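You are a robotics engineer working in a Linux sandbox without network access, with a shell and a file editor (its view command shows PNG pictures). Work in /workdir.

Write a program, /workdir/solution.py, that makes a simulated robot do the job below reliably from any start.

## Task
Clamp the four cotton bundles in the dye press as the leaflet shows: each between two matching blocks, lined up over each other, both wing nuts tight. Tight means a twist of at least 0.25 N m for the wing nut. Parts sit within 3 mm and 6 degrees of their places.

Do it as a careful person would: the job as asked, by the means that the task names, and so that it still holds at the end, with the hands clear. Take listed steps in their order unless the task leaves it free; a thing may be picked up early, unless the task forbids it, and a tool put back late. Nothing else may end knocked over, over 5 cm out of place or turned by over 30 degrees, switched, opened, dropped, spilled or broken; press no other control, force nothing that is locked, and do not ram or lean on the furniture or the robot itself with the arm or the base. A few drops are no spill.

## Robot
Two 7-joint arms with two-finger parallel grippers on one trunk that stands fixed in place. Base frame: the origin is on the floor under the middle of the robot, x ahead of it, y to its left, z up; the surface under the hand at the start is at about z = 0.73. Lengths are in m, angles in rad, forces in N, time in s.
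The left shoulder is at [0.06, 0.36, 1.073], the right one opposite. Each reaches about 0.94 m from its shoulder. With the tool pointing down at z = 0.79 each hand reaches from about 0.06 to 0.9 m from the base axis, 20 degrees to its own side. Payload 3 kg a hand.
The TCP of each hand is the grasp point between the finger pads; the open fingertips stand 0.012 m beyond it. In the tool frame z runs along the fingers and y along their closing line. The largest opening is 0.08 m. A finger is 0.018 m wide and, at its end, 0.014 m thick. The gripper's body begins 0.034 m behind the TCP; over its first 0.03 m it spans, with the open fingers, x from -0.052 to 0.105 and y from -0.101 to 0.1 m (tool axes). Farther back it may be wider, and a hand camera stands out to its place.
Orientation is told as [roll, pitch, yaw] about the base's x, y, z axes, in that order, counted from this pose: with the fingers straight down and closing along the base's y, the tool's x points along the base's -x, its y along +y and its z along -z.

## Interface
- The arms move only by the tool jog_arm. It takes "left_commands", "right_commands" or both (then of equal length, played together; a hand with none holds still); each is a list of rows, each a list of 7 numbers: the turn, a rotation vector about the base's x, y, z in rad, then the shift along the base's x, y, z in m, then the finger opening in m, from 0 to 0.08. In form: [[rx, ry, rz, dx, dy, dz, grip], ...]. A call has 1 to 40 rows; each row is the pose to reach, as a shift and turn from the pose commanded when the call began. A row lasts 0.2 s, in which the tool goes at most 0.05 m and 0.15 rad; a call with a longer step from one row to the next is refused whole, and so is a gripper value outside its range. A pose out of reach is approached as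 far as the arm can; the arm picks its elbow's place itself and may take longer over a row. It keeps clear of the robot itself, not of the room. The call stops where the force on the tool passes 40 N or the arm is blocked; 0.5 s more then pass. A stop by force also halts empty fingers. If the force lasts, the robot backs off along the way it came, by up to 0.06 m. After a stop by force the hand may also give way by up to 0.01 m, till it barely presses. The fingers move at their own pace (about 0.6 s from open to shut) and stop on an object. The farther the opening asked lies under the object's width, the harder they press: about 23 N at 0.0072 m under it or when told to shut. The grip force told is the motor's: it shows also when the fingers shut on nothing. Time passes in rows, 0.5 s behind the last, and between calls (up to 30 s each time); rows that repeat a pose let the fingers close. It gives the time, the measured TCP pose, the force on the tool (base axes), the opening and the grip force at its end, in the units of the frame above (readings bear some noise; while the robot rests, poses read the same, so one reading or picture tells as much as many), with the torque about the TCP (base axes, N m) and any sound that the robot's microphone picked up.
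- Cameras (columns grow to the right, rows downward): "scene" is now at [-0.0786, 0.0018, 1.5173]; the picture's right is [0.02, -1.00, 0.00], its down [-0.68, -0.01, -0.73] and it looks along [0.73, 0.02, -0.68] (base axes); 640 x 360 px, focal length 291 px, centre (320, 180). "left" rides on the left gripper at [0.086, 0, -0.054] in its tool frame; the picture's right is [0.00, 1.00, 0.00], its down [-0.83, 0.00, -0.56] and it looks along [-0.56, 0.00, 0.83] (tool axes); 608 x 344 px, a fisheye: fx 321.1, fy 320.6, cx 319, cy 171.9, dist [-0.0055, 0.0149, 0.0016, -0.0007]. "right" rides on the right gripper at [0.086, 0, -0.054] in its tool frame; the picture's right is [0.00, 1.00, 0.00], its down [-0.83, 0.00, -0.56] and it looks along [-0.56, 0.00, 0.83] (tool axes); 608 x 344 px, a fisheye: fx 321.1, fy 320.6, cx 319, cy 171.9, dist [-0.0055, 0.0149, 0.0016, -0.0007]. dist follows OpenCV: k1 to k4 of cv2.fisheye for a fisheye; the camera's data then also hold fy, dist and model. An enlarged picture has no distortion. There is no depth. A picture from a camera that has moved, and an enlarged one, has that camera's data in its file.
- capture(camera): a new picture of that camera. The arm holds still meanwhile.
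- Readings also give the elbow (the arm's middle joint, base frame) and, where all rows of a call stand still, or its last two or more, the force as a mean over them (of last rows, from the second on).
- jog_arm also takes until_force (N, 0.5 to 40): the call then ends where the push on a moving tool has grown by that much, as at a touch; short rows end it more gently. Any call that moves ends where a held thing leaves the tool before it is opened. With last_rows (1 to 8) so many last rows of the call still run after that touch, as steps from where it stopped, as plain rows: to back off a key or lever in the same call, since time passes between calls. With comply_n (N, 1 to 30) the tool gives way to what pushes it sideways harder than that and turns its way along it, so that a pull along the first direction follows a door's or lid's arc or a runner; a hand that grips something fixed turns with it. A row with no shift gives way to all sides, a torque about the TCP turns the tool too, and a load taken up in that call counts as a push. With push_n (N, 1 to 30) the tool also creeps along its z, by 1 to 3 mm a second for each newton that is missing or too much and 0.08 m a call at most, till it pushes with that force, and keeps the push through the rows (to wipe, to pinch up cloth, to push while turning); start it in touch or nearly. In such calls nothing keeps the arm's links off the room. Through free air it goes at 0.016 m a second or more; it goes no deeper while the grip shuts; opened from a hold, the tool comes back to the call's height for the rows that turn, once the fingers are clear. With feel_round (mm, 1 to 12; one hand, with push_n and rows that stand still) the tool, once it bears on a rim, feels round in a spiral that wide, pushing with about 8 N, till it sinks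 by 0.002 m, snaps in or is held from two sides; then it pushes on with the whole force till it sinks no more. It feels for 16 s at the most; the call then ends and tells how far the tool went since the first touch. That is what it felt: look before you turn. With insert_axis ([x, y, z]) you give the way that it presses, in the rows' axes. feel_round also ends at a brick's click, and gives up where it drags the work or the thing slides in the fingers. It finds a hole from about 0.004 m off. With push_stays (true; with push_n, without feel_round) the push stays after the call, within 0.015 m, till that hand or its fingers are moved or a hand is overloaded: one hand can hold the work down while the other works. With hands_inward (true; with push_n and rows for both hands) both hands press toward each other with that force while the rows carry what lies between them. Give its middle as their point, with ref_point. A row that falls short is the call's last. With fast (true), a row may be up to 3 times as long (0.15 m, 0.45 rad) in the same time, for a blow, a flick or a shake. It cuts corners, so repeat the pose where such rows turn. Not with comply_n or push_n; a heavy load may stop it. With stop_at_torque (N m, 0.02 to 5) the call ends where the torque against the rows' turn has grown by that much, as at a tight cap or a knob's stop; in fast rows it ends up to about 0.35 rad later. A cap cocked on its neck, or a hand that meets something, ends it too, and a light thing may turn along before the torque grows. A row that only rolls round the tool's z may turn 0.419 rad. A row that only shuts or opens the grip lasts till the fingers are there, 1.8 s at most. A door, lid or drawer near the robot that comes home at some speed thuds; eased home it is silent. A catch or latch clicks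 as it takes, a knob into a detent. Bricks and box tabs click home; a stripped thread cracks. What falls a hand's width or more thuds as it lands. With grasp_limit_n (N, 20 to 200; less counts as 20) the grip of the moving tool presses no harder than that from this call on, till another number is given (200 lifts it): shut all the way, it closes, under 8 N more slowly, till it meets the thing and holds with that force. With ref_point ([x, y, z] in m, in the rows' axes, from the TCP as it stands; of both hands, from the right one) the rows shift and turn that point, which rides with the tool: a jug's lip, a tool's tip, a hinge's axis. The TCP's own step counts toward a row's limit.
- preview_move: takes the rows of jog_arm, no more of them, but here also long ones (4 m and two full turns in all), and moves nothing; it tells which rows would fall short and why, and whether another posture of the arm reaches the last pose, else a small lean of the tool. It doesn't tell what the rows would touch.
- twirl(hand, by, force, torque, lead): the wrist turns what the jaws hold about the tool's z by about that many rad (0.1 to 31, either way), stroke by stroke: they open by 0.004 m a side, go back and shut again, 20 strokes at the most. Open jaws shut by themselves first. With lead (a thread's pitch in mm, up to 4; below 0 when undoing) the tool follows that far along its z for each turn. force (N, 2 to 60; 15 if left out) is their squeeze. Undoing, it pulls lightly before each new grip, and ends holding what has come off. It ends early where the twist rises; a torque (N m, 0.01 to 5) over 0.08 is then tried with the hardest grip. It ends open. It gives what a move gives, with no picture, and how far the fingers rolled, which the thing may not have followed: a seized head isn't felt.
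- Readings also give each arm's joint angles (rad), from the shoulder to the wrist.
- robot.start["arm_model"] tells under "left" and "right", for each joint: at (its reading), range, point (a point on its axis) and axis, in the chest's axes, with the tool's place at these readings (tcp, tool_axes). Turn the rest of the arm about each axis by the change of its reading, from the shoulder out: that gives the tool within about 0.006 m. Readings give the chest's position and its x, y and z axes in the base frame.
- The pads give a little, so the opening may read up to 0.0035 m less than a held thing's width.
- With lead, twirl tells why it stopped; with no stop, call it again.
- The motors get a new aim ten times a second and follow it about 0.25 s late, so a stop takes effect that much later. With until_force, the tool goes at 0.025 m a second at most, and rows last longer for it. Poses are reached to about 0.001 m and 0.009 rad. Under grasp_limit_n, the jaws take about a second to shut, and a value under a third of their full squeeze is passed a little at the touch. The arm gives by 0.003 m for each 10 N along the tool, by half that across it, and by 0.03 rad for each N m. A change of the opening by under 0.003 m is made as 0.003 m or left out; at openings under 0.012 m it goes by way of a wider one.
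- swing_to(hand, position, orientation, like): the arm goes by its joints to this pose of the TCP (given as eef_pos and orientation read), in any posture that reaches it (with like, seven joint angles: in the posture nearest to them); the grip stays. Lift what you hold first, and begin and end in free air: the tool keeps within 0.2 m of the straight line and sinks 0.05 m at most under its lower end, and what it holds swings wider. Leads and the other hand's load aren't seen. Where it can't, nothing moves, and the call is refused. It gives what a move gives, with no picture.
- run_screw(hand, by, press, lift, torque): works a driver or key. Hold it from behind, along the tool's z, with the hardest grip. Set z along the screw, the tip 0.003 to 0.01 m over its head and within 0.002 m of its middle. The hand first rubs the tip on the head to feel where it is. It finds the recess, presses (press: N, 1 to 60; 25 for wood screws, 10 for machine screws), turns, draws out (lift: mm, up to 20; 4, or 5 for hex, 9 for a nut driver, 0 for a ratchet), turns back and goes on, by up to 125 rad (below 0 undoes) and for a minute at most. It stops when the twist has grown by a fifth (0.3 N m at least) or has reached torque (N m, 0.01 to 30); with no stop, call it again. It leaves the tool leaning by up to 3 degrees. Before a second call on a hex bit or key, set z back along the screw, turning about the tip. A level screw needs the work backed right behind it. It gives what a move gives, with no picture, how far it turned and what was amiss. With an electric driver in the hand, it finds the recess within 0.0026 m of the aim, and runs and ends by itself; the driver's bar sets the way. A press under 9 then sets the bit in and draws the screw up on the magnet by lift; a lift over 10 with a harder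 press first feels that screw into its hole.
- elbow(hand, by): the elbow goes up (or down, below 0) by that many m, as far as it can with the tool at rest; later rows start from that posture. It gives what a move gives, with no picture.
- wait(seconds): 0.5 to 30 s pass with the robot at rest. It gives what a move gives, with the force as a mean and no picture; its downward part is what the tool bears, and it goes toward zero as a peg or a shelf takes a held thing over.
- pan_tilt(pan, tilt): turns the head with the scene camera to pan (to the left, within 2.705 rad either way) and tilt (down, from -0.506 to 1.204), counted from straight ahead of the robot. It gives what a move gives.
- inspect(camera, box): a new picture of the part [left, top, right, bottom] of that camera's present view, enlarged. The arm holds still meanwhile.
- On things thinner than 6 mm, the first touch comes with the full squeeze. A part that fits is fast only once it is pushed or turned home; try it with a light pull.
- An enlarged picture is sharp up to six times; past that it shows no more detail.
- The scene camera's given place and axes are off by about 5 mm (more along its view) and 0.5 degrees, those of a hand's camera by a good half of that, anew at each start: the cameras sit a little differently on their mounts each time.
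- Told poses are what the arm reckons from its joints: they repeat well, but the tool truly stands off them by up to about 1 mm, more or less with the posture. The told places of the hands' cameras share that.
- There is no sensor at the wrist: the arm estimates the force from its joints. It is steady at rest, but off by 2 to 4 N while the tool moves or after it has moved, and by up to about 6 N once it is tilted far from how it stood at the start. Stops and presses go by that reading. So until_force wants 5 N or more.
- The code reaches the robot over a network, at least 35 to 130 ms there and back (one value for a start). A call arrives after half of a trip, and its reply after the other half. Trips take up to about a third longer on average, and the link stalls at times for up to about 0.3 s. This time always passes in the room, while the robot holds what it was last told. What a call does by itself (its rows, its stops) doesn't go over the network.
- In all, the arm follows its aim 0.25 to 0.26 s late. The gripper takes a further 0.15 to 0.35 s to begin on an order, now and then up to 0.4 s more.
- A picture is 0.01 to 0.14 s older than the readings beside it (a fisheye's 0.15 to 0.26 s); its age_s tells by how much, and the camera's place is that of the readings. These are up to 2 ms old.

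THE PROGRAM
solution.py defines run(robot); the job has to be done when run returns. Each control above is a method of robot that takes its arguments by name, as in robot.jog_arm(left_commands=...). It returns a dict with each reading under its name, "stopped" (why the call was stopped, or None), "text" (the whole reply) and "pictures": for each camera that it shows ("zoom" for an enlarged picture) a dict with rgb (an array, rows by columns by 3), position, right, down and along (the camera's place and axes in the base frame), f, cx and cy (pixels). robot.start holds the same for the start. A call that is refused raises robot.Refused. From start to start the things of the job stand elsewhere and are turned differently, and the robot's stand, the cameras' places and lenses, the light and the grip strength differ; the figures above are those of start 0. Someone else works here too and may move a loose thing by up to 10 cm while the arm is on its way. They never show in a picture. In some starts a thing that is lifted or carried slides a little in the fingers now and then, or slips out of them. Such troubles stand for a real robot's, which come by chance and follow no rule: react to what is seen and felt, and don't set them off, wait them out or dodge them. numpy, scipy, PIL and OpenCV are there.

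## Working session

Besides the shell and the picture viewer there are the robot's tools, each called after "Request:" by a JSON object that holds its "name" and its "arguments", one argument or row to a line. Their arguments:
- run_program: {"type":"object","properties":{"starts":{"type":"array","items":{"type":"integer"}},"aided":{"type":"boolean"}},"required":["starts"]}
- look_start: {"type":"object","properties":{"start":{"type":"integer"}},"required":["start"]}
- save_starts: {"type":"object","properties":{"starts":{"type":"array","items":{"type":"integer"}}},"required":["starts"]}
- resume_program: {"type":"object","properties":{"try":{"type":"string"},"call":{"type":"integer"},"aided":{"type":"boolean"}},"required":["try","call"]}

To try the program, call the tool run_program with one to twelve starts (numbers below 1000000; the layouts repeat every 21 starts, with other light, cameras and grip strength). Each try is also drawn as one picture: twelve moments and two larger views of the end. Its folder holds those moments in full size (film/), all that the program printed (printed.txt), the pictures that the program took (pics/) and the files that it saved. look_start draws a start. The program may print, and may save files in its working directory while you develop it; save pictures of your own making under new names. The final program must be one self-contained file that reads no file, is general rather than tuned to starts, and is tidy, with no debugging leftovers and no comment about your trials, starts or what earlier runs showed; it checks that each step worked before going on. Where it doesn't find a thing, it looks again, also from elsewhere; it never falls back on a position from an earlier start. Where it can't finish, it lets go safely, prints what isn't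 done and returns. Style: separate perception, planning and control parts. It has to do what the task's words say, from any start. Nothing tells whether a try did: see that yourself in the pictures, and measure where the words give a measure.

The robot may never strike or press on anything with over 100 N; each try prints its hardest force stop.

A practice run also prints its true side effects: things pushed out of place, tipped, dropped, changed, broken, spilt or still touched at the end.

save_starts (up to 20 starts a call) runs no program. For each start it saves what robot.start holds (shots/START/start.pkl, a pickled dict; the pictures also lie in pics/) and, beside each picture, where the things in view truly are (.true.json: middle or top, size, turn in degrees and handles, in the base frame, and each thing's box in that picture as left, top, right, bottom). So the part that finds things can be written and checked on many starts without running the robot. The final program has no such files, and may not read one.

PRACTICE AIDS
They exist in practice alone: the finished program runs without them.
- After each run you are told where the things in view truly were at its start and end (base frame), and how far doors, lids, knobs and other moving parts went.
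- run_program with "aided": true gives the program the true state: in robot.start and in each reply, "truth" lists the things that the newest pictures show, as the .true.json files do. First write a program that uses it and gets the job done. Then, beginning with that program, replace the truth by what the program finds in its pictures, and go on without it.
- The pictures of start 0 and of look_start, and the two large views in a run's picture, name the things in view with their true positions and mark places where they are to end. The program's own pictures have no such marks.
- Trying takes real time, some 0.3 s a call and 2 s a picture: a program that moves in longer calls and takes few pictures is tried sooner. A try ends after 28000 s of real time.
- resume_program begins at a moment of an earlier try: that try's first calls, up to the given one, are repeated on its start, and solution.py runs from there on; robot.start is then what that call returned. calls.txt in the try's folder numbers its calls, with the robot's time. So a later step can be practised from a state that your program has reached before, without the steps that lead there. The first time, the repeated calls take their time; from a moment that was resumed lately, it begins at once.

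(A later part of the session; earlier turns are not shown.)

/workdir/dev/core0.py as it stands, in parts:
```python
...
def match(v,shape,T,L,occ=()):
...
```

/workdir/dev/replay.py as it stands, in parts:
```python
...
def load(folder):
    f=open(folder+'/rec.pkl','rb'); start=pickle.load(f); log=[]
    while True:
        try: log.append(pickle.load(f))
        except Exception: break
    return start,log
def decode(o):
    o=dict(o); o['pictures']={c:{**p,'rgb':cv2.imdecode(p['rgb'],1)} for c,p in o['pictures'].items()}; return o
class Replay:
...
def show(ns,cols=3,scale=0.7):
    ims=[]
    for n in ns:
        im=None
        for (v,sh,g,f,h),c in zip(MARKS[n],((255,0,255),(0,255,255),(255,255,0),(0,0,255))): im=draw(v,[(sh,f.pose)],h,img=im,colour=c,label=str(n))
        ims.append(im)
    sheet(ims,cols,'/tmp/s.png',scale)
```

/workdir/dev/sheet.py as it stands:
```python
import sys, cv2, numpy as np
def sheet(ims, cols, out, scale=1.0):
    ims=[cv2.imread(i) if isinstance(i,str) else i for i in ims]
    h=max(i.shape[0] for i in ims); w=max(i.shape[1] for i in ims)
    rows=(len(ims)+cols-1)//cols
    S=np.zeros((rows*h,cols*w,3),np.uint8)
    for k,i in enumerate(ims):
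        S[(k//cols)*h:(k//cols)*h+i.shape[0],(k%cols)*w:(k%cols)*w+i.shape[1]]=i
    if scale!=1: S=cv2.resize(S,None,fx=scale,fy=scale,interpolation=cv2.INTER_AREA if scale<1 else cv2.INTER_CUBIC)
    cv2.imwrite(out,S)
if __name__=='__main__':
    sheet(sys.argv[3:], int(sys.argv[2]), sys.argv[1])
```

Request:
{"name": "run_program", "arguments": {
  "starts": [117,107,110,112,113,116,118,138]
}}

```text
start 117: the program ran to its end; ended at 789 s after 540 calls; force stops 0; side effects: none; picture: runs/070_start117/film.png
truly, at the start (base frame, m): press base middle [0.732, -0.065, 0.817], turned -91.0 degrees; middle board middle [0.797, 0.234, 0.745], turned -91.0 degrees; clamp bar middle [0.787, -0.366, 0.746], turned -91.0 degrees; triangle block middle [0.61, 0.187, 0.746], turned -91.0 degrees; triangle block middle [0.698, 0.105, 0.746], turned -121.0 degrees; cotton bundle middle [0.593, -0.302, 0.748], turned -97.0 degrees; hexagon block middle [0.699, 0.341, 0.746], turned -66.0 degrees; hexagon block middle [0.608, 0.265, 0.746], turned -96.0 degrees; cotton bundle middle [0.591, -0.402, 0.748], turned -93.0 degrees; round block middle [0.696, 0.185, 0.746], turned -41.0 degrees; round block middle [0.605, 0.109, 0.746], turned -71.0 degrees; cotton bundle middle [0.688, -0.304, 0.748], turned -89.0 degrees; square block middle [0.609, 0.343, 0.746], turned -16.0 degrees; square block middle [0.698, 0.263, 0.746], turned -46.0 degrees; cotton bundle middle [0.686, -0.404, 0.748], turned -85.0 degrees; thick washer middle [0.545, -0.19, 0.743], turned 62.0 degrees
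truly, at the end (base frame, m): press base middle [0.712, -0.033, 0.817], turned -91.0 degrees; middle board middle [0.711, -0.033, 0.813], turned -91.0 degrees; clamp bar middle [0.712, -0.032, 0.868], turned -92.0 degrees; triangle block middle [0.718, 0.008, 0.8], turned -92.0 degrees; triangle block middle [0.717, 0.008, 0.767], turned -92.0 degrees; cotton bundle middle [0.712, -0.076, 0.784], turned -91.0 degrees; hexagon block middle [0.712, -0.076, 0.8], turned -90.0 degrees; hexagon block middle [0.711, -0.075, 0.767], turned -92.0 degrees; cotton bundle middle [0.713, 0.009, 0.838], turned -91.0 degrees; round block middle [0.712, 0.009, 0.854], turned -42.0 degrees; round block middle [0.712, 0.008, 0.822], turned -72.0 degrees; cotton bundle middle [0.713, 0.009, 0.784], turned -91.0 degrees; square block middle [0.711, -0.076, 0.822], turned -1.0 degrees; square block middle [0.711, -0.075, 0.854], turned -1.0 degrees; cotton bundle middle [0.711, -0.076, 0.838], turned -92.0 degrees; thick washer middle [0.709, -0.14, 0.879], turned 52.0 degrees
Looking again: the wing nut isn't where it was expected
Looking again: stopped in row 4 (right hand): the held thing left the tool; the commanded pose is now the measured one
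Looking again: no way to get the wing nut to its place
Looking again: no way to get the wing nut to its place
Looking again: no way to get the wing nut to its place
UNDONE ['fitting a wing nut'] 17
cpu 55

start 107: the program ran to its end; ended at 1411 s after 828 calls; force stops 0; side effects: none; picture: runs/070_start107/film.png
truly, at the start (base frame, m): press base middle [0.864, 0.025, 0.817], turned -90.0 degrees; middle board middle [0.923, 0.325, 0.745], turned -90.0 degrees; clamp bar middle [0.924, -0.275, 0.746], turned -90.0 degrees; triangle block middle [0.737, 0.273, 0.746], turned -90.0 degrees; triangle block middle [0.827, 0.194, 0.746], turned -120.0 degrees; cotton bundle middle [0.729, -0.216, 0.748], turned -96.0 degrees; hexagon block middle [0.823, 0.43, 0.746], turned -65.0 degrees; hexagon block middle [0.733, 0.351, 0.746], turned -95.0 degrees; cotton bundle middle [0.73, -0.316, 0.748], turned -92.0 degrees; round block middle [0.823, 0.274, 0.746], turned -40.0 degrees; round block middle [0.733, 0.195, 0.746], turned -70.0 degrees; cotton bundle middle [0.824, -0.215, 0.748], turned -88.0 degrees; square block middle [0.733, 0.429, 0.746], turned -15.0 degrees; square block middle [0.823, 0.352, 0.746], turned -45.0 degrees; cotton bundle middle [0.825, -0.315, 0.748], turned -84.0 degrees; thick washer middle [0.677, 0.165, 0.743], turned 100.0 degrees
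truly, at the end (base frame, m): press base middle [0.733, -0.003, 0.817], turned -92.0 degrees; middle board middle [0.732, -0.003, 0.813], turned -92.0 degrees; clamp bar middle [0.733, -0.003, 0.868], turned -92.0 degrees; triangle block middle [0.738, 0.039, 0.767], turned -92.0 degrees; triangle block middle [0.74, 0.038, 0.8], turned -91.0 degrees; cotton bundle middle [0.733, 0.04, 0.784], turned -92.0 degrees; hexagon block middle [0.732, -0.045, 0.8], turned -92.0 degrees; hexagon block middle [0.732, -0.044, 0.767], turned -92.0 degrees; cotton bundle middle [0.731, -0.045, 0.784], turned -92.0 degrees; round block middle [0.734, 0.04, 0.855], turned -42.0 degrees; round block middle [0.734, 0.039, 0.822], turned -57.0 degrees; cotton bundle middle [0.732, -0.045, 0.838], turned -92.0 degrees; square block middle [0.732, -0.044, 0.822], turned -2.0 degrees; square block middle [0.731, -0.045, 0.854], turned -92.0 degrees; cotton bundle middle [0.734, 0.04, 0.838], turned -92.0 degrees; thick washer middle [0.738, 0.105, 0.879], turned 98.0 degrees
Looking again: what the middle board is to lie on has been moved
UNDONE [] 18
cpu 70

start 110: the program ran to its end; ended at 1139 s after 712 calls; force stops 0; side effects: none; picture: runs/070_start110/film.png
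truly, at the start (base frame, m): press base middle [0.673, -0.042, 0.817], turned -90.0 degrees; middle board middle [0.732, 0.258, 0.745], turned -90.0 degrees; clamp bar middle [0.734, -0.342, 0.746], turned -90.0 degrees; triangle block middle [0.546, 0.207, 0.746], turned -90.0 degrees; triangle block middle [0.636, 0.127, 0.746], turned -120.0 degrees; cotton bundle middle [0.539, -0.282, 0.748], turned -96.0 degrees; hexagon block middle [0.632, 0.363, 0.746], turned -65.0 degrees; hexagon block middle [0.542, 0.285, 0.746], turned -95.0 degrees; cotton bundle middle [0.539, -0.382, 0.748], turned -92.0 degrees; round block middle [0.632, 0.207, 0.746], turned -40.0 degrees; round block middle [0.542, 0.129, 0.746], turned -70.0 degrees; cotton bundle middle [0.634, -0.282, 0.748], turned -88.0 degrees; square block middle [0.542, 0.363, 0.746], turned -15.0 degrees; square block middle [0.632, 0.285, 0.746], turned -45.0 degrees; cotton bundle middle [0.634, -0.382, 0.748], turned -84.0 degrees; thick washer middle [0.534, -0.031, 0.743], turned 19.0 degrees
truly, at the end (base frame, m): press base middle [0.672, -0.042, 0.817], turned -90.0 degrees; middle board middle [0.673, -0.042, 0.813], turned -90.0 degrees; clamp bar middle [0.673, -0.041, 0.868], turned -90.0 degrees; triangle block middle [0.676, 0.0, 0.767], turned -90.0 degrees; triangle block middle [0.671, 0.004, 0.8], turned 30.0 degrees; cotton bundle middle [0.673, -0.083, 0.784], turned -90.0 degrees; hexagon block middle [0.673, -0.083, 0.8], turned -90.0 degrees; hexagon block middle [0.673, -0.083, 0.767], turned -89.0 degrees; cotton bundle middle [0.673, -0.084, 0.838], turned -90.0 degrees; round block middle [0.673, 0.0, 0.855], turned -40.0 degrees; round block middle [0.673, 0.0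, 0.822], turned -70.0 degrees; cotton bundle middle [0.672, 0.0, 0.784], turned -90.0 degrees; square block middle [0.673, -0.084, 0.821], turned 0.0 degrees; square block middle [0.673, -0.084, 0.854], turned -1.0 degrees; cotton bundle middle [0.673, -0.001, 0.838], turned -90.0 degrees; thick washer middle [0.673, 0.066, 0.88], turned 22.0 degrees
Looking again: stopped in row 4 (left hand): the held thing left the tool; the commanded pose is now the measured one
Looking again: the arm fell short of its aim
Looking again: the wing nut isn't where it was expected
UNDONE [] 18
cpu 36

start 112: the program ran to its end; ended at 1299 s after 743 calls; force stops 0; side effects: none; picture: runs/070_start112/film.png
truly, at the start (base frame, m): press base middle [0.778, -0.004, 0.817], turned -89.0 degrees; middle board middle [0.831, 0.298, 0.745], turned -89.0 degrees; clamp bar middle [0.845, -0.302, 0.746], turned -89.0 degrees; triangle block middle [0.646, 0.243, 0.746], turned -89.0 degrees; triangle block middle [0.737, 0.165, 0.746], turned -119.0 degrees; cotton bundle middle [0.648, -0.247, 0.748], turned -95.0 degrees; hexagon block middle [0.728, 0.4, 0.746], turned -64.0 degrees; hexagon block middle [0.64, 0.32, 0.746], turned -94.0 degrees; cotton bundle middle [0.651, -0.347, 0.748], turned -91.0 degrees; round block middle [0.732, 0.245, 0.746], turned -39.0 degrees; round block middle [0.644, 0.164, 0.746], turned -69.0 degrees; cotton bundle middle [0.743, -0.244, 0.748], turned -87.0 degrees; square block middle [0.638, 0.398, 0.746], turned -14.0 degrees; square block middle [0.73, 0.322, 0.746], turned -44.0 degrees; cotton bundle middle [0.746, -0.344, 0.748], turned -83.0 degrees; thick washer middle [0.625, 0.063, 0.743], turned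 145.0 degrees
truly, at the end (base frame, m): press base middle [0.734, 0.0, 0.817], turned -89.0 degrees; middle board middle [0.734, -0.001, 0.813], turned -89.0 degrees; clamp bar middle [0.734, 0.0, 0.868], turned -89.0 degrees; triangle block middle [0.737, 0.042, 0.767], turned -90.0 degrees; triangle block middle [0.738, 0.042, 0.8], turned -90.0 degrees; cotton bundle middle [0.734, -0.042, 0.784], turned -89.0 degrees; hexagon block middle [0.735, -0.042, 0.8], turned -89.0 degrees; hexagon block middle [0.735, -0.042, 0.767], turned -89.0 degrees; cotton bundle middle [0.733, 0.041, 0.838], turned -89.0 degrees; round block middle [0.734, 0.042, 0.854], turned -38.0 degrees; round block middle [0.733, 0.042, 0.822], turned -68.0 degrees; cotton bundle middle [0.733, 0.042, 0.784], turned -89.0 degrees; square block middle [0.735, -0.042, 0.822], turned 1.0 degrees; square block middle [0.735, -0.042, 0.854], turned 1.0 degrees; cotton bundle middle [0.734, -0.043, 0.838], turned -89.0 degrees; thick washer middle [0.732, 0.108, 0.879], turned 145.0 degrees
Looking again: stopped in row 4 (right hand): the held thing left the tool; the commanded pose is now the measured one
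Looking again: the cotton bundle isn't where it was expected
Looking again: stopped in row 14 (right hand): the held thing left the tool; the commanded pose is now the measured one
Looking again: the wing nut isn't where it was expected
Looking again: no way to get the wing nut to its place
Looking again: the wing nut isn't where it was expected
UNDONE ['fitting a wing nut'] 17
cpu 222

start 113: the program ran to its end; ended at 995 s after 644 calls; force stops 0; side effects: none; picture: runs/070_start113/film.png
truly, at the start (base frame, m): press base middle [0.717, -0.037, 0.817], turned -89.0 degrees; middle board middle [0.774, 0.264, 0.745], turned -89.0 degrees; clamp bar middle [0.78, -0.336, 0.746], turned -89.0 degrees; triangle block middle [0.588, 0.211, 0.746], turned -89.0 degrees; triangle block middle [0.679, 0.132, 0.746], turned -119.0 degrees; cotton bundle middle [0.585, -0.278, 0.748], turned -95.0 degrees; hexagon block middle [0.673, 0.368, 0.746], turned -64.0 degrees; hexagon block middle [0.584, 0.289, 0.746], turned -94.0 degrees; cotton bundle middle [0.586, -0.378, 0.748], turned -91.0 degrees; round block middle [0.675, 0.212, 0.746], turned -39.0 degrees; round block middle [0.585, 0.133, 0.746], turned -69.0 degrees; cotton bundle middle [0.68, -0.277, 0.748], turned -87.0 degrees; square block middle [0.583, 0.367, 0.746], turned -14.0 degrees; square block middle [0.674, 0.29, 0.746], turned -44.0 degrees; cotton bundle middle [0.681, -0.377, 0.748], turned -83.0 degrees; thick washer middle [0.538, -0.18, 0.743], turned -136.0 degrees
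truly, at the end (base frame, m): press base middle [0.717, -0.036, 0.817], turned -90.0 degrees; middle board middle [0.718, -0.037, 0.813], turned -90.0 degrees; clamp bar middle [0.718, -0.036, 0.868], turned -90.0 degrees; triangle block middle [0.721, 0.005, 0.767], turned -90.0 degrees; triangle block middle [0.715, 0.009, 0.8], turned 30.0 degrees; cotton bundle middle [0.717, -0.079, 0.784], turned -90.0 degrees; hexagon block middle [0.718, -0.079, 0.8], turned -90.0 degrees; hexagon block middle [0.717, -0.079, 0.767], turned -90.0 degrees; cotton bundle middle [0.717, -0.079, 0.838], turned -90.0 degrees; round block middle [0.716, 0.005, 0.855], turned -39.0 degrees; round block middle [0.718, 0.005, 0.822], turned -69.0 degrees; cotton bundle middle [0.717, 0.006, 0.784], turned -90.0 degrees; square block middle [0.718, -0.079, 0.822], turned 0.0 degrees; square block middle [0.718, -0.078, 0.854], turned -90.0 degrees; cotton bundle middle [0.718, 0.005, 0.838], turned -90.0 degrees; thick washer middle [0.717, -0.144, 0.879], turned -136.0 degrees
Looking again: the triangle block isn't where it was expected
UNDONE [] 18
cpu 29

start 116: the program ran to its end; ended at 1042 s after 646 calls; force stops 0; side effects: none; picture: runs/070_start116/film.png
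truly, at the start (base frame, m): press base middle [0.731, 0.016, 0.817], turned -90.0 degrees; middle board middle [0.791, 0.316, 0.745], turned -90.0 degrees; clamp bar middle [0.791, -0.284, 0.746], turned -90.0 degrees; triangle block middle [0.605, 0.265, 0.746], turned -90.0 degrees; triangle block middle [0.695, 0.185, 0.746], turned -120.0 degrees; cotton bundle middle [0.596, -0.224, 0.748], turned -96.0 degrees; hexagon block middle [0.691, 0.421, 0.746], turned -65.0 degrees; hexagon block middle [0.601, 0.343, 0.746], turned -95.0 degrees; cotton bundle middle [0.596, -0.324, 0.748], turned -92.0 degrees; round block middle [0.691, 0.265, 0.746], turned -40.0 degrees; round block middle [0.601, 0.187, 0.746], turned -70.0 degrees; cotton bundle middle [0.691, -0.224, 0.748], turned -88.0 degrees; square block middle [0.601, 0.421, 0.746], turned -15.0 degrees; square block middle [0.691, 0.343, 0.746], turned -45.0 degrees; cotton bundle middle [0.691, -0.324, 0.748], turned -84.0 degrees; thick washer middle [0.517, 0.029, 0.743], turned -152.0 degrees
truly, at the end (base frame, m): press base middle [0.73, 0.016, 0.817], turned -90.0 degrees; middle board middle [0.73, 0.016, 0.813], turned -90.0 degrees; clamp bar middle [0.73, 0.016, 0.868], turned -90.0 degrees; triangle block middle [0.734, 0.058, 0.767], turned -91.0 degrees; triangle block middle [0.729, 0.061, 0.8], turned 30.0 degrees; cotton bundle middle [0.731, -0.027, 0.784], turned -90.0 degrees; hexagon block middle [0.73, -0.027, 0.8], turned -90.0 degrees; hexagon block middle [0.73, -0.027, 0.767], turned -90.0 degrees; cotton bundle middle [0.73, -0.028, 0.838], turned -90.0 degrees; round block middle [0.731, 0.058, 0.855], turned -40.0 degrees; round block middle [0.73, 0.058, 0.822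], turned -70.0 degrees; cotton bundle middle [0.73, 0.057, 0.784], turned -90.0 degrees; square block middle [0.73, -0.026, 0.821], turned 0.0 degrees; square block middle [0.73, -0.027, 0.854], turned 0.0 degrees; cotton bundle middle [0.731, 0.057, 0.838], turned -90.0 degrees; thick washer middle [0.73, 0.124, 0.88], turned -151.0 degrees
Looking again: the hexagon block isn't where it was expected
UNDONE [] 18
cpu 29

start 118: the program ran to its end; ended at 1355 s after 826 calls; force stops 0; side effects: none; picture: runs/070_start118/film.png
truly, at the start (base frame, m): press base middle [0.828, -0.014, 0.817], turned -89.0 degrees; middle board middle [0.883, 0.287, 0.745], turned -89.0 degrees; clamp bar middle [0.893, -0.313, 0.746], turned -89.0 degrees; triangle block middle [0.698, 0.233, 0.746], turned -89.0 degrees; triangle block middle [0.788, 0.154, 0.746], turned -119.0 degrees; cotton bundle middle [0.697, -0.256, 0.748], turned -95.0 degrees; hexagon block middle [0.781, 0.39, 0.746], turned -64.0 degrees; hexagon block middle [0.692, 0.311, 0.746], turned -94.0 degrees; cotton bundle middle [0.699, -0.356, 0.748], turned -91.0 degrees; round block middle [0.784, 0.234, 0.746], turned -39.0 degrees; round block middle [0.695, 0.155, 0.746], turned -69.0 degrees; cotton bundle middle [0.792, -0.255, 0.748], turned -87.0 degrees; square block middle [0.691, 0.389, 0.746], turned -14.0 degrees; square block middle [0.782, 0.312, 0.746], turned -44.0 degrees; cotton bundle middle [0.794, -0.355, 0.748], turned -83.0 degrees; thick washer middle [0.71, 0.039, 0.743], turned -32.0 degrees
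truly, at the end (base frame, m): press base middle [0.705, -0.044, 0.817], turned -92.0 degrees; middle board middle [0.706, -0.043, 0.813], turned -92.0 degrees; clamp bar middle [0.706, -0.044, 0.868], turned -92.0 degrees; triangle block middle [0.711, -0.002, 0.767], turned -92.0 degrees; triangle block middle [0.711, -0.002, 0.8], turned -92.0 degrees; cotton bundle middle [0.707, -0.001, 0.784], turned -92.0 degrees; hexagon block middle [0.704, -0.085, 0.8], turned -91.0 degrees; hexagon block middle [0.704, -0.085, 0.767], turned -92.0 degrees; cotton bundle middle [0.707, -0.001, 0.838], turned -92.0 degrees; round block middle [0.706, -0.002, 0.855], turned -40.0 degrees; round block middle [0.707, -0.001, 0.822], turned -85.0 degrees; cotton bundle middle [0.705, -0.086, 0.784], turned -92.0 degrees; square block middle [0.704, -0.085, 0.854], turned -2.0 degrees; square block middle [0.705, -0.085, 0.822], turned -2.0 degrees; cotton bundle middle [0.705, -0.085, 0.838], turned -92.0 degrees; thick washer middle [0.709, 0.065, 0.88], turned -35.0 degrees
Looking again: the wing nut isn't where it was expected
Looking again: stopped in row 3 (left hand): the held thing left the tool; the commanded pose is now the measured one
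Looking again: stopped in row 4 (left hand): the held thing left the tool; the commanded pose is now the measured one
Looking again: the wing nut isn't where it was expected
UNDONE [] 18
cpu 72

start 138: the program ran to its end; ended at 1144 s after 728 calls; force stops 0; side effects: none; picture: runs/070_start138/film.png
truly, at the start (base frame, m): press base middle [0.732, -0.064, 0.817], turned -91.0 degrees; middle board middle [0.797, 0.235, 0.745], turned -91.0 degrees; clamp bar middle [0.787, -0.365, 0.746], turned -91.0 degrees; triangle block middle [0.61, 0.187, 0.746], turned -91.0 degrees; triangle block middle [0.698, 0.105, 0.746], turned -121.0 degrees; cotton bundle middle [0.593, -0.302, 0.748], turned -97.0 degrees; hexagon block middle [0.699, 0.341, 0.746], turned -66.0 degrees; hexagon block middle [0.608, 0.265, 0.746], turned -96.0 degrees; cotton bundle middle [0.591, -0.402, 0.748], turned -93.0 degrees; round block middle [0.696, 0.185, 0.746], turned -41.0 degrees; round block middle [0.605, 0.109, 0.746], turned -71.0 degrees; cotton bundle middle [0.688, -0.304, 0.748], turned -89.0 degrees; square block middle [0.609, 0.343, 0.746], turned -16.0 degrees; square block middle [0.698, 0.263, 0.746], turned -46.0 degrees; cotton bundle middle [0.686, -0.404, 0.748], turned -85.0 degrees; thick washer middle [0.545, -0.19, 0.743], turned 62.0 degrees
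truly, at the end (base frame, m): press base middle [0.707, -0.028, 0.817], turned -94.0 degrees; middle board middle [0.708, -0.029, 0.813], turned -94.0 degrees; clamp bar middle [0.707, -0.027, 0.868], turned -94.0 degrees; triangle block middle [0.714, 0.014, 0.8], turned -94.0 degrees; triangle block middle [0.713, 0.014, 0.767], turned -94.0 degrees; cotton bundle middle [0.705, -0.07, 0.784], turned -94.0 degrees; hexagon block middle [0.705, -0.07, 0.8], turned -93.0 degrees; hexagon block middle [0.705, -0.07, 0.767], turned -93.0 degrees; cotton bundle middle [0.71, 0.014, 0.838], turned -93.0 degrees; round block middle [0.71, 0.014, 0.855], turned -45.0 degrees; round block middle [0.711, 0.013, 0.822], turned -74.0 degrees; cotton bundle middle [0.71, 0.014, 0.784], turned -93.0 degrees; square block middle [0.705, -0.07, 0.822], turned -3.0 degrees; square block middle [0.705, -0.07, 0.855], turned -4.0 degrees; cotton bundle middle [0.705, -0.071, 0.838], turned -94.0 degrees; thick washer middle [0.7, -0.135, 0.879], turned 57.0 degrees
UNDONE [] 18
cpu 48
```

```bash
cd /workdir; tail -50 runs/070_start117/log.txt | cut -c1-170; echo ======; tail -75 runs/070_start112/log.txt | cut -c1-170
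```

```text
440 top 0.81/166 [0.2 0.4 -0.1] [-0.4 1.0 -0.3]
443 held 0.93/56 [0.1 0.2 -0.2] [0.2 -0.0 0.0]
443 press 1.00/38 [-0.1 -0.4 -0.0] [0.0 -0.0 0.0]
445 lowered -0.1 [0.6 -0.7 1.0]
449 ACTION MOUNT 15 washer right g0 (0.545 -0.190 0.739 y165 t0)->(0.709 -0.141 0.875 y163 t0)
454 seen 1.00/88 [-0.0 0.7 -0.0] [0.0 -0.0 -0.0]
457 width -1.6
459 seen 1.00/62 [0.2 0.1 -0.0] [-0.0 -0.0 -0.0]
459 seen 1.00/62 [0.1 -0.0 0.0] [-0.0 -0.1 -0.0]
463 held 0.96/56 [-0.3 0.1 -0.1] [0.0 0.1 0.0]
463 press 0.89/252 [0.2 0.2 -0.0] [-0.0 -0.0 0.0]
466 held 0.93/56 [0.1 0.0 0.1] [0.1 -0.0 0.0]
466 press 1.00/32 [-0.1 -0.0 -0.0] [0.0 -0.0 0.0]
468 lowered -0.6 [-1.9 3.8 1.9]
472 ACTION MOUNT 16 wing nut left g0 (0.609 -0.106 0.739 y29 t0)->(0.715 0.075 0.883 y28 t0)
477 seen 0.93/155 [0.2 -0.1 0.0] [0.0 -0.0 0.4]
480 width -1.6
482 seen 0.93/113 [-0.5 -0.4 0.0] [0.0 -0.0 -0.4]
482 seen 0.93/121 [-0.4 0.1 0.3] [0.5 -0.1 -0.1]
486 held 0.90/120 [1.5 0.5 -2.7] [1.1 0.3 1.2]
486 SLID
486 press 0.92/222 [-0.0 -0.1 -0.3] [0.0 -0.0 -0.0]
489 held 0.97/120 [-0.9 -0.5 0.6] [-1.2 -0.2 -0.6]
489 press 1.00/56 [-0.2 -0.2 0.0] [0.0 -0.0 -0.0]
492 stop stopped in row 11 (left hand): the force on the tool changed by as much as was asked; the commanded pose now lies on the row's line, as far along as the tool go
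492 nut set -4.9 [0.3 0.7 1.7]
496 nut turned -6.4 [-3.9 3.5 0.9] -0.08
500 nut 0.98/155 [0.0 -0.2 7.8] [0.9 -0.0 77.3]
500 ACTION MOVE wing nut right g9 (0.614 -0.161 0.747 y-29 t89)->(0.610 -0.171 0.752 y59 t32)
506 seen 0.94/160 [-0.3 0.8 0.0] [-7.9 -13.8 1.1]
509 width -2.1
511 seen 0.98/147 [-0.0 0.4 0.0] [0.2 -0.4 0.7]
511 seen 0.98/147 [-0.4 -1.2 0.8] [-0.1 -0.7 -1.0]
513 stop stopped in row 4 (right hand): the held thing left the tool; the commanded pose is now the measured one
513 TROUBLE stopped in row 4 (right hand): the held thing left the tool; the commanded pose is now the measured one 
519 whole press 0.84/1265 [0.2 0.4 0.2] [0.0 0.0 -0.0]
520 press 0.98/238 [-0.3 -0.2 -0.1] [0.0 -0.0 0.0]
524 scene wing nut 0.89/159 [604.5 -191.7 746.8] [88.9 -32.5 -3.1]
524 ACTION None
524 TROUBLE no way to get the wing nut to its place 
527 whole press 0.84/1265 [0.1 0.5 0.1] [0.0 0.0 -0.0]
528 press 0.98/238 [-0.4 0.0 -0.1] [0.0 -0.0 0.0]
532 scene wing nut 0.88/164 [602.9 -191.0 746.8] [88.7 -29.8 0.2]
532 ACTION None
532 TROUBLE no way to get the wing nut to its place 
535 whole press 0.85/1265 [0.5 -0.1 0.1] [0.0 0.0 -0.0]
536 press 0.98/238 [-0.2 -0.1 -0.2] [0.0 -0.0 0.0]
540 scene wing nut 0.89/164 [602.9 -191.0 746.8] [88.8 -29.8 0.1]
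540 ACTION None
540 TROUBLE no way to get the wing nut to its place 
======
502 seen 1.00/56 [-0.0 0.2 0.0] [0.0 -0.0 -0.0]
502 seen 1.00/56 [-0.6 -0.6 0.6] [-0.1 0.2 0.0]
506 held 1.00/56 [0.3 0.3 -0.2] [0.0 -0.1 -0.0]
506 press 0.84/283 [0.4 0.4 -0.3] [-0.0 -0.0 -0.0]
509 held 1.00/56 [0.2 0.1 -0.1] [0.0 -0.1 -0.0]
509 press 1.00/37 [-0.2 0.0 -0.0] [-0.0 -0.0 -0.0]
511 lowered 0.0 [0.7 2.5 0.7]
515 ACTION MOUNT 16 wing nut left g1 (0.631 -0.043 0.739 y-30 t0)->(0.733 0.107 0.883 y-29 t0)
520 seen 0.94/156 [-0.4 -0.4 0.0] [-0.0 -0.0 0.3]
523 width -1.7
525 seen 0.93/121 [0.5 0.8 0.0] [-0.0 -0.0 -0.0]
525 seen 0.93/121 [-0.9 -0.0 0.7] [-0.5 0.0 0.3]
529 held 0.93/121 [1.1 0.0 -0.7] [0.3 -0.5 -0.6]
529 press 0.79/238 [-0.5 -0.2 0.4] [-0.0 -0.0 -0.0]
532 held 0.99/120 [0.4 -0.0 -0.3] [0.7 -0.2 -1.0]
532 press 1.00/51 [-0.3 0.1 -0.1] [-0.0 -0.0 -0.0]
535 stop stopped in row 11 (left hand): the force on the tool changed by as much as was asked; the commanded pose now lies on the row's line, as far along as the tool go
535 nut set -5.1 [-0.5 1.1 3.5]
539 nut turned -5.7 [0.8 0.2 1.4] 0.08
543 nut 0.98/167 [-0.1 -0.3 7.8] [0.9 1.1 32.8]
543 ACTION MOVE wing nut right g9 (0.641 -0.110 0.747 y-59 t89)->(0.633 -0.116 0.752 y59 t32)
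549 seen 0.98/159 [0.0 0.4 0.0] [14.1 8.5 -0.6]
552 width -1.8
554 seen 0.98/148 [0.4 0.6 0.0] [0.4 -0.3 -1.0]
554 seen 0.99/149 [-0.8 -0.3 0.5] [0.6 0.1 0.7]
556 stop stopped in row 14 (right hand): the held thing left the tool; the commanded pose is now the measured one
556 TROUBLE stopped in row 14 (right hand): the held thing left the tool; the commanded pose is now the measured one 
562 whole press 0.86/1271 [0.3 0.2 -0.3] [-0.0 0.0 0.1]
563 press 0.97/238 [-0.3 -0.6 -0.2] [-0.0 -0.0 0.1]
566 missing ['wing nut']
570 missing ['wing nut']
574 missing ['wing nut']
580 missing ['wing nut']
584 missing ['wing nut']
594 stray 0.88/51 [0.0 0.0 0.0] [0.0 0.0 -0.0]
594 missing ['wing nut']
600 missing ['wing nut']
607 stray 0.58/73 [0.0 0.0 0.0] [0.0 0.0 -0.0]
607 missing ['wing nut']
612 missing ['wing nut']
620 stray 0.82/61 [0.0 0.0 0.0] [0.0 -0.0 -0.0]
620 ACTION MOVE wing nut left g1 (0.717 0.131 0.875 y-57 t0)->(0.635 0.142 0.739 y-60 t0)
625 seen 0.47/66 [3.1 -16.3 -6.3] [-0.3 4.0 -21.2]
625 seen 0.47/66 [3.1 -16.3 -6.3] [-0.3 4.0 -21.2]
625 TROUBLE the wing nut isn't where it was expected 
630 whole press 0.86/1283 [0.3 0.5 0.2] [-0.0 0.0 -0.0]
631 press 0.96/238 [-0.2 -0.6 -0.2] [-0.0 -0.0 0.1]
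634 missing ['wing nut']
639 missing ['wing nut']
643 missing ['wing nut']
649 missing ['wing nut']
653 missing ['wing nut']
663 stray 0.75/44 [0.0 0.0 0.0] [0.0 -0.0 -0.0]
663 missing ['wing nut']
667 right wing nut 0.80/87 [676.9 -102.4 746.8] [67.4 76.6 69.2]
667 ACTION None
667 TROUBLE no way to get the wing nut to its place 
672 whole press 0.87/1271 [0.2 0.6 0.2] [-0.0 0.0 -0.0]
673 press 0.97/238 [-0.3 -0.6 -0.2] [-0.0 -0.0 0.1]
676 missing ['wing nut']
681 missing ['wing nut']
686 missing ['wing nut']
693 missing ['wing nut']
697 missing ['wing nut']
707 stray 0.91/54 [0.0 0.0 0.0] [-0.0 0.0 -0.0]
707 missing ['wing nut']
712 missing ['wing nut']
718 stray 0.60/55 [0.0 0.0 0.0] [0.0 0.0 0.0]
718 missing ['wing nut']
728 missing ['wing nut']
736 stray 0.90/77 [0.0 0.0 0.0] [-0.0 0.0 -0.0]
736 ACTION MOVE wing nut left g1 (0.717 0.131 0.875 y-57 t1)->(0.635 0.142 0.739 y-60 t0)
741 seen 0.32/146 [2.0 -9.3 3.5] [-6.4 3.6 17.4]
741 seen 0.32/146 [2.0 -9.3 3.5] [-6.4 3.6 17.4]
741 TROUBLE the wing nut isn't where it was expected 
```

```bash
cd /workdir && ls runs/070_start117/film runs/070_start112/film; ls runs/070_start117/pics | tail -12;  ls runs/070_start117 runs/070_start112| grep state | tr '\n' ' '
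```

```text
runs/070_start112/film:
00_0s.png
01_32s.png
02_93s.png
03_134s.png
04_220s.png
05_305s.png
06_473s.png
07_658s.png
08_813s.png
09_950s.png
10_1172s.png
11_1299s.png

runs/070_start117/film:
00_0s.png
01_34s.png
02_61s.png
03_98s.png
04_140s.png
05_201s.png
06_250s.png
07_344s.png
08_428s.png
09_589s.png
10_692s.png
11_789s.png
581_zoom.json
581_zoom.png
582_zoom.json
582_zoom.png
585_zoom.json
585_zoom.png
586_zoom.json
586_zoom.png
589_zoom.json
589_zoom.png
590_zoom.json
590_zoom.png
state_113.pkl state_144.pkl state_165.pkl state_187.pkl state_207.pkl state_226.pkl state_246.pkl state_264.pkl state_289.pkl state_310.pkl state_331.pkl state_35.pkl state_354.pkl state_367.pkl state_385.pkl state_404.pkl state_424.pkl state_442.pkl state_469.pkl state_492.pkl state_515.pkl state_53.pkl state_543.pkl state_620.pkl state_667.pkl state_73.pkl state_736.pkl state_93.pkl state_104.pkl state_133.pkl state_154.pkl state_177.pkl state_197.pkl state_216.pkl state_235.pkl state_255.pkl state_280.pkl state_301.pkl state_322.pkl state_342.pkl state_35.pkl state_361.pkl state_381.pkl state_399.pkl state_426.pkl state_449.pkl state_472.pkl state_500.pkl state_524.pkl state_53.pkl state_532.pkl state_540.pkl state_68.pkl state_86.pkl 
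```

```bash
cd /workdir && cat > /tmp/a.py <<'E'
import sys; sys.path.insert(0,'dev')
from replay import *
ims=[]
for folder,ns in (('runs/070_start117',(511,523,524)),('runs/070_start112',(554,566,620,666,667,594))):
    st,log=load(folder)
    for n in ns:
        name,k,o=log[n-1]
        if name!='inspect': print(n,name); continue
        im=decode(o)['pictures']['zoom']['rgb'][:,:,::-1].copy(); cv2.putText(im,str(n),(4,16),0,0.6,(0,255,255),1); ims.append(im)
sheet(ims,3,'/tmp/s.png',0.7)
E
python /tmp/a.py
```

```text
(no output)
```

View /tmp/s.png

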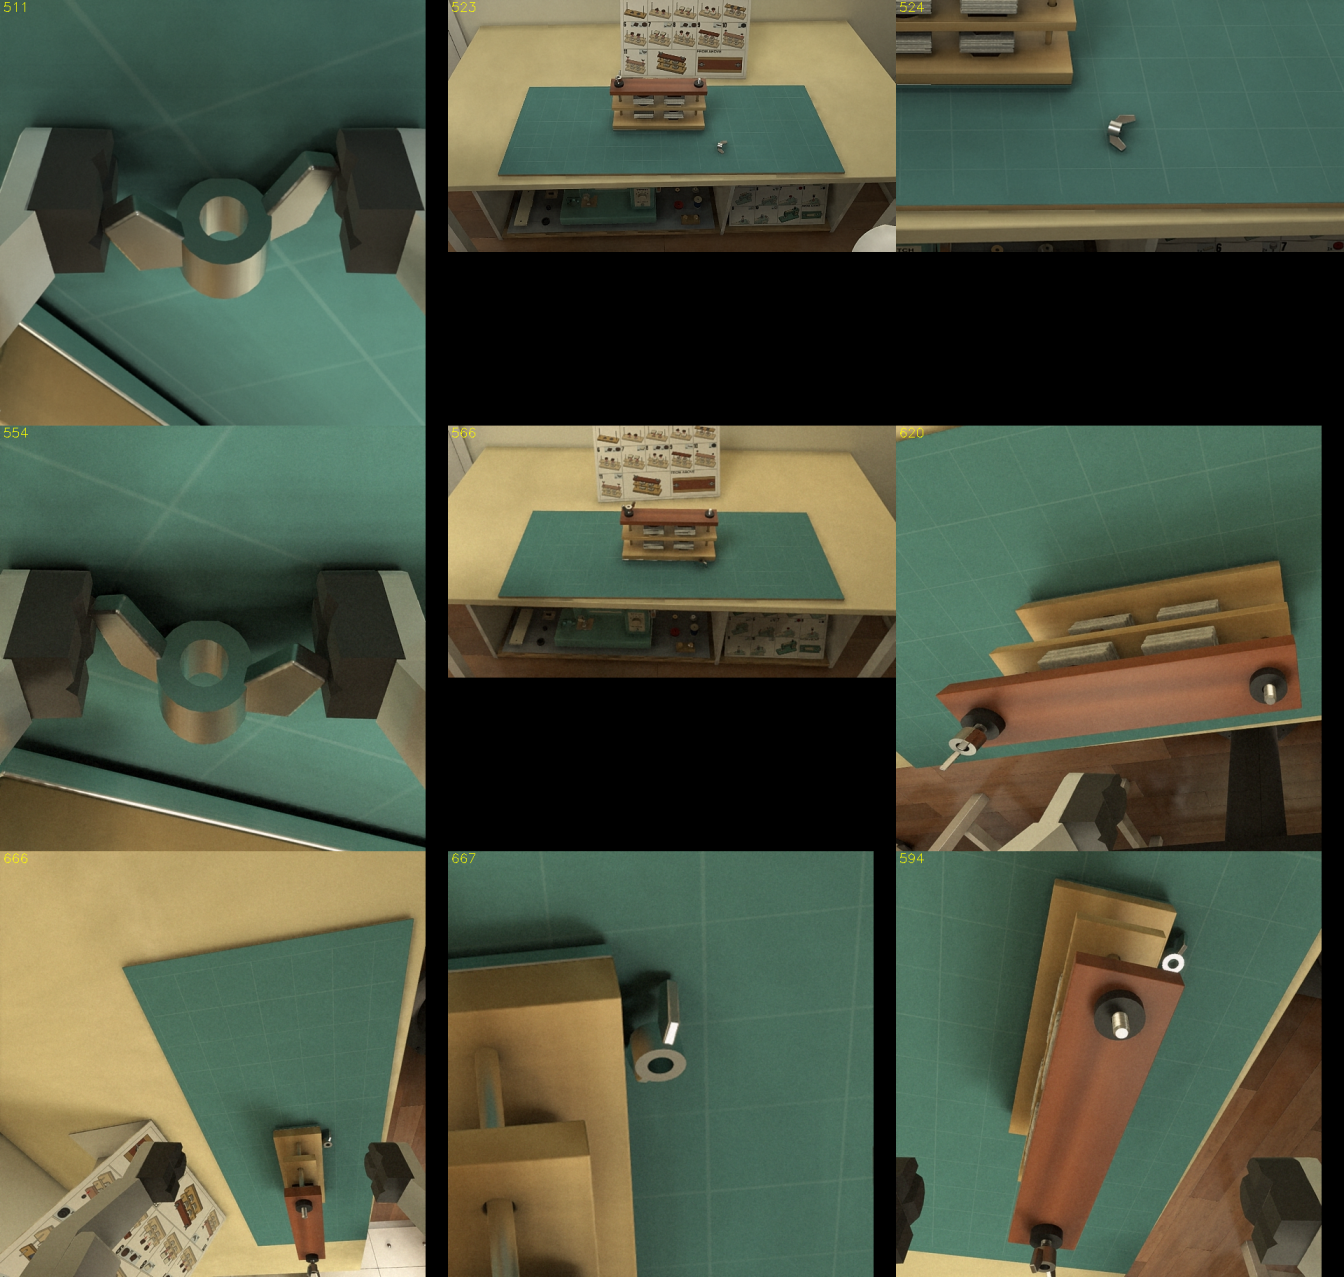

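```bash
cd /workdir && cat > dev/stats.py <<'E'
import glob,re,collections
tot=collections.Counter(); bad=collections.defaultdict(list)
for f in sorted(glob.glob('runs/0[3-9]*/log.txt')):
    cur=None
    for l in open(f):
        m=re.match(r'(\d+) ACTION (MOVE|MOUNT \d+) (.*) (left|right) g(\d+) \(.* t(\d+)\)->\(.* t(\d+)\)',l)
        if m:
            name=m[3] if 'block' not in m[3] else 'block'
            cur=(m[2].split()[0],name,'g'+m[5] if name in('wing nut','washer') else '',round(int(m[6])/30),round(int(m[7])/30)); tot[cur]+=1
        elif ' ACTION ' in l: cur=(l.split()[2],); tot[cur]+=1
        elif 'TROUBLE' in l and cur:
            t=l.split('TROUBLE')[1]
            bad[cur].append(('slip' if 'left the tool' in t else 'expected' if 'expected' in t else t.strip()[:28])+'@'+f[5:8]+'_'+f.split('start')[1].split('/')[0]+':'+l.split()[0]); cur=None
for k in sorted(tot):
    c=collections.Counter(b.split('@')[0] for b in bad[k])
    print(k,tot[k],dict(c) if 'wing nut' not in k else bad[k])
E
python dev/stats.py
```

```text
('DRAG',) 44 {'expected': 3, 'stopped in row 36 (right han': 3, 'the arm fell short of its ai': 1}
('MOUNT', 'block', '', 0, 0) 421 {'expected': 8, 'slip': 6}
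('MOUNT', 'clamp bar', '', 0, 0) 52 {'slip': 2, 'what the clamp bar is to lie': 2, "the press isn't where it was": 1}
('MOUNT', 'cotton bundle', '', 0, 0) 208 {'slip': 2, 'the arm fell short of its ai': 1, 'what the cotton bundle is to': 1, 'expected': 3}
('MOUNT', 'middle board', '', 0, 0) 57 {'what the middle board is to ': 2, 'slip': 4}
('MOUNT', 'washer', 'g0', 0, 0) 97 {'slip': 4}
('MOUNT', 'wing nut', 'g0', 0, 0) 66 ['the arm fell short of its ai@031_5:550', 'swing_to was refused: it fou@036_5:462', "the wing nuts don't get tigh@044_45:1092", "the press isn't where it was@068_93:636"]
('MOUNT', 'wing nut', 'g1', 0, 0) 25 ['slip@070_110:425']
('MOVE', 'block', '', 0, 0) 70 {'expected': 1}
('MOVE', 'clamp bar', '', 0, 0) 1 {}
('MOVE', 'cotton bundle', '', 0, 0) 7 {}
('MOVE', 'washer', 'g0', 0, 0) 78 {'expected': 4, 'slip': 2}
('MOVE', 'washer', 'g0', 1, 0) 4 {}
('MOVE', 'washer', 'g1', 0, 0) 1 {}
('MOVE', 'washer', 'g2', 1, 0) 1 {}
('MOVE', 'washer', 'g3', 1, 0) 1 {}
('MOVE', 'wing nut', 'g0', 0, 0) 44 ['slip@062_65:471', 'expected@070_117:58']
('MOVE', 'wing nut', 'g1', 0, 0) 18 ['expected@070_112:625', 'expected@070_112:741', 'expected@070_118:58']
('MOVE', 'wing nut', 'g10', 3, 3) 4 ['expected@035_4:90', 'expected@036_4:90', 'expected@044_46:90']
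('MOVE', 'wing nut', 'g11', 3, 3) 17 ['expected@063_85:73']
('MOVE', 'wing nut', 'g12', 3, 3) 6 ['expected@069_109:84']
('MOVE', 'wing nut', 'g2', 0, 0) 2 []
('MOVE', 'wing nut', 'g3', 0, 0) 2 []
('MOVE', 'wing nut', 'g7', 3, 1) 24 ['expected@035_23:691', 'slip@035_9:542', 'slip@044_43:564']
('MOVE', 'wing nut', 'g7', 3, 3) 3 ['expected@036_5:43']
('MOVE', 'wing nut', 'g9', 3, 1) 29 ['expected@062_49:529', 'slip@062_72:570', 'the arm fell short of its ai@070_110:449', 'expected@070_110:527', 'slip@070_112:556', 'slip@070_117:513', 'expected@070_118:647']
('MOVE', 'wing nut', 'g9', 3, 3) 13 ['expected@031_2:70', 'expected@035_6:112']
('None',) 18 {'no way to get the wing nut t': 7, 'no way to get the square blo': 7, 'no way to get the cotton bun': 4}
('WALK',) 44 {'the arm fell short of its ai': 5}
```

```bash
cd /workdir && sed -n 1,60p src/10_parts.py; cat dev/drop_sim.py
```

```text
# ======================================================================================
# Models of the parts and of the hand
# ======================================================================================

TABLE_Z = 0.73
MAT_THICKNESS = 0.009
MAT_Z = TABLE_Z + MAT_THICKNESS
MAT_SIZE = np.array([0.36, 0.90])
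WORK_SIZE = MAT_SIZE + [0, 0.24]  # the mat and a strip of the table on either side

BASE_SIZE = np.array([0.26, 0.09])
BASE_TOP = 0.026
ROD_X, ROD_TOP, ROD_RADIUS = 0.108, 0.157, 0.004
POCKET_X, POCKET_DEPTH, POCKET_PLAY = 0.042, 0.005, 0.0008
THREAD_PITCH = 0.00125
HUB_HEIGHT, HUB_RADIUS = 0.011, 0.0085
HUB_FLAT = np.pi / 8  # the fingers settle on a nut's hub at this angle off square to its wings
WING = np.array([[0.007, 0.0019], [0.0158, 0.0051], [0.0208, 0.019], [0.015, 0.0218], [0.0075, 0.0109]])
WING_TIP = WING[2]
ON_SIDE = pose(turn=(np.pi / 2, 0, 0))
NUT_ROLLS = (0, -0.29, 0.29)  # a nut on its side may roll till a wing touches down

HANDS = ("left", "right")
SIDE = {"left": 1, "right": -1}
FINGER_TIP, FINGER_WIDTH = 0.012, 0.018
MAX_OPENING = 0.08
CAMERA_AT = np.array([0.086, 0.0, -0.054])


@dataclass(eq=False)
class Grip:
    tool: np.ndarray  # the tool's pose in the part's frame
    width: float
    is_firm: bool = True  # good enough to fit the part into the press, not just to move it


@dataclass(eq=False)
class Kind:
    name: str
    shape: Shape
    outline: np.ndarray
    height: float
    folds: int  # in how many turns about its axis it looks the same
    grips: list
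    lying: np.ndarray = None  # its pose when it lies on its side
    tipping: np.ndarray = None  # a pose from which it tips upright when it is let go

    @property
    def radius(self):
        return norm(self.outline, axis=1).max()

    def turns(self):
        return [pose(yaw=2 * np.pi * k / self.folds) for k in range(self.folds)]


def top_grips(width, tips_at, yaws=(0,), aside=0.0, back=0.0):
    """Grips from above, at yaw 0 across the part's y, the fingertips that far over its underside."""
    return [Grip(pose((0, aside, tips_at + FINGER_TIP), yaw) @ DOWN @ pose((-back, 0, 0)), width) for yaw in yaws]


"""where near the press can a dropped part not be fetched?"""
import sys; sys.path.insert(0,'dev')
from plan_sim import *
from multiprocessing import Pool
def case(a):
    stage,seed=a; rng=np.random.default_rng(seed)
    press=pose((0.72,rng.uniform(-0.05,0.05),MAT_Z),-np.pi/2); mat=pose(press[:3,3]+[-0.035,0,0])
    b=Bench(mat,press,list(STEPS[:stage]),[]); k=STEPS[stage].kind
    while True:
        p=Part(k,press@pose((rng.uniform(-.21,.21),rng.uniform(-.125,.125),0),rng.uniform(-3.14,3.14))@(NUT.lying if k is NUT and rng.random()<0.6 else EYE))
        if p.gap(b.base.footprint)>0.0005 and past_mat(mat,p.middle)<-0.02: break
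    b.loose.append(p); p0=inv(press)@p.pose; o=''
    for n in range(6):
        a=next_action(b)
        if a is None:
            far=not holds(p,replace(b,loose=[],press=pose((-1,0,MAT_Z))).surroundings(),HANDS,k.grips)
            return stage,False,p0,o+('F' if far else '')
        if isinstance(a,Walk):
            for s in a.strides: b.press=s.poses(b.press)[-1]
            o+='W'
        elif a.step: return stage,True,p0,o
        else: a.part.pose=settled(a.put.pose,b.mat); o+='m'
    return stage,False,p0,o
if __name__=='__main__':
    stages=eval(sys.argv[1]); N=int(sys.argv[2]); t=time.time()
    R=Pool(2).map(case,[(s,i+1000*s) for s in stages for i in range(N)],1); ims=[]
    for s in stages:
        r=[x for x in R if x[0]==s]; print(s,STEPS[s].kind.name,'stuck %d/%d'%(sum(not x[1] for x in r),len(r)),'far',sum('F' in x[3] for x in r),[('%d,%d'%tuple(x[2][:2,3]*1000),x[3]) for x in r if not x[1] and 'F' not in x[3]],'walks',sum('W' in x[3] for x in r))
        im=np.full((280,440,3),255,np.uint8); cv2.rectangle(im,(90,95),(350,185),(0,0,0)); cv2.putText(im,'%d %s'%(s,STEPS[s].kind.name),(120,145),0,0.6,(0,0,0))
        for _,ok,p,o in r: cv2.circle(im,(int(220+p[0,3]*1000),int(140-p[1,3]*1000)),4,((255,0,0) if 'W' in o else (0,170,0)) if ok else (0,0,255),-1)
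        ims.append(im)
    sheet(ims,3,'/tmp/s.png',0.7); print('%d s'%(time.time()-t))
```

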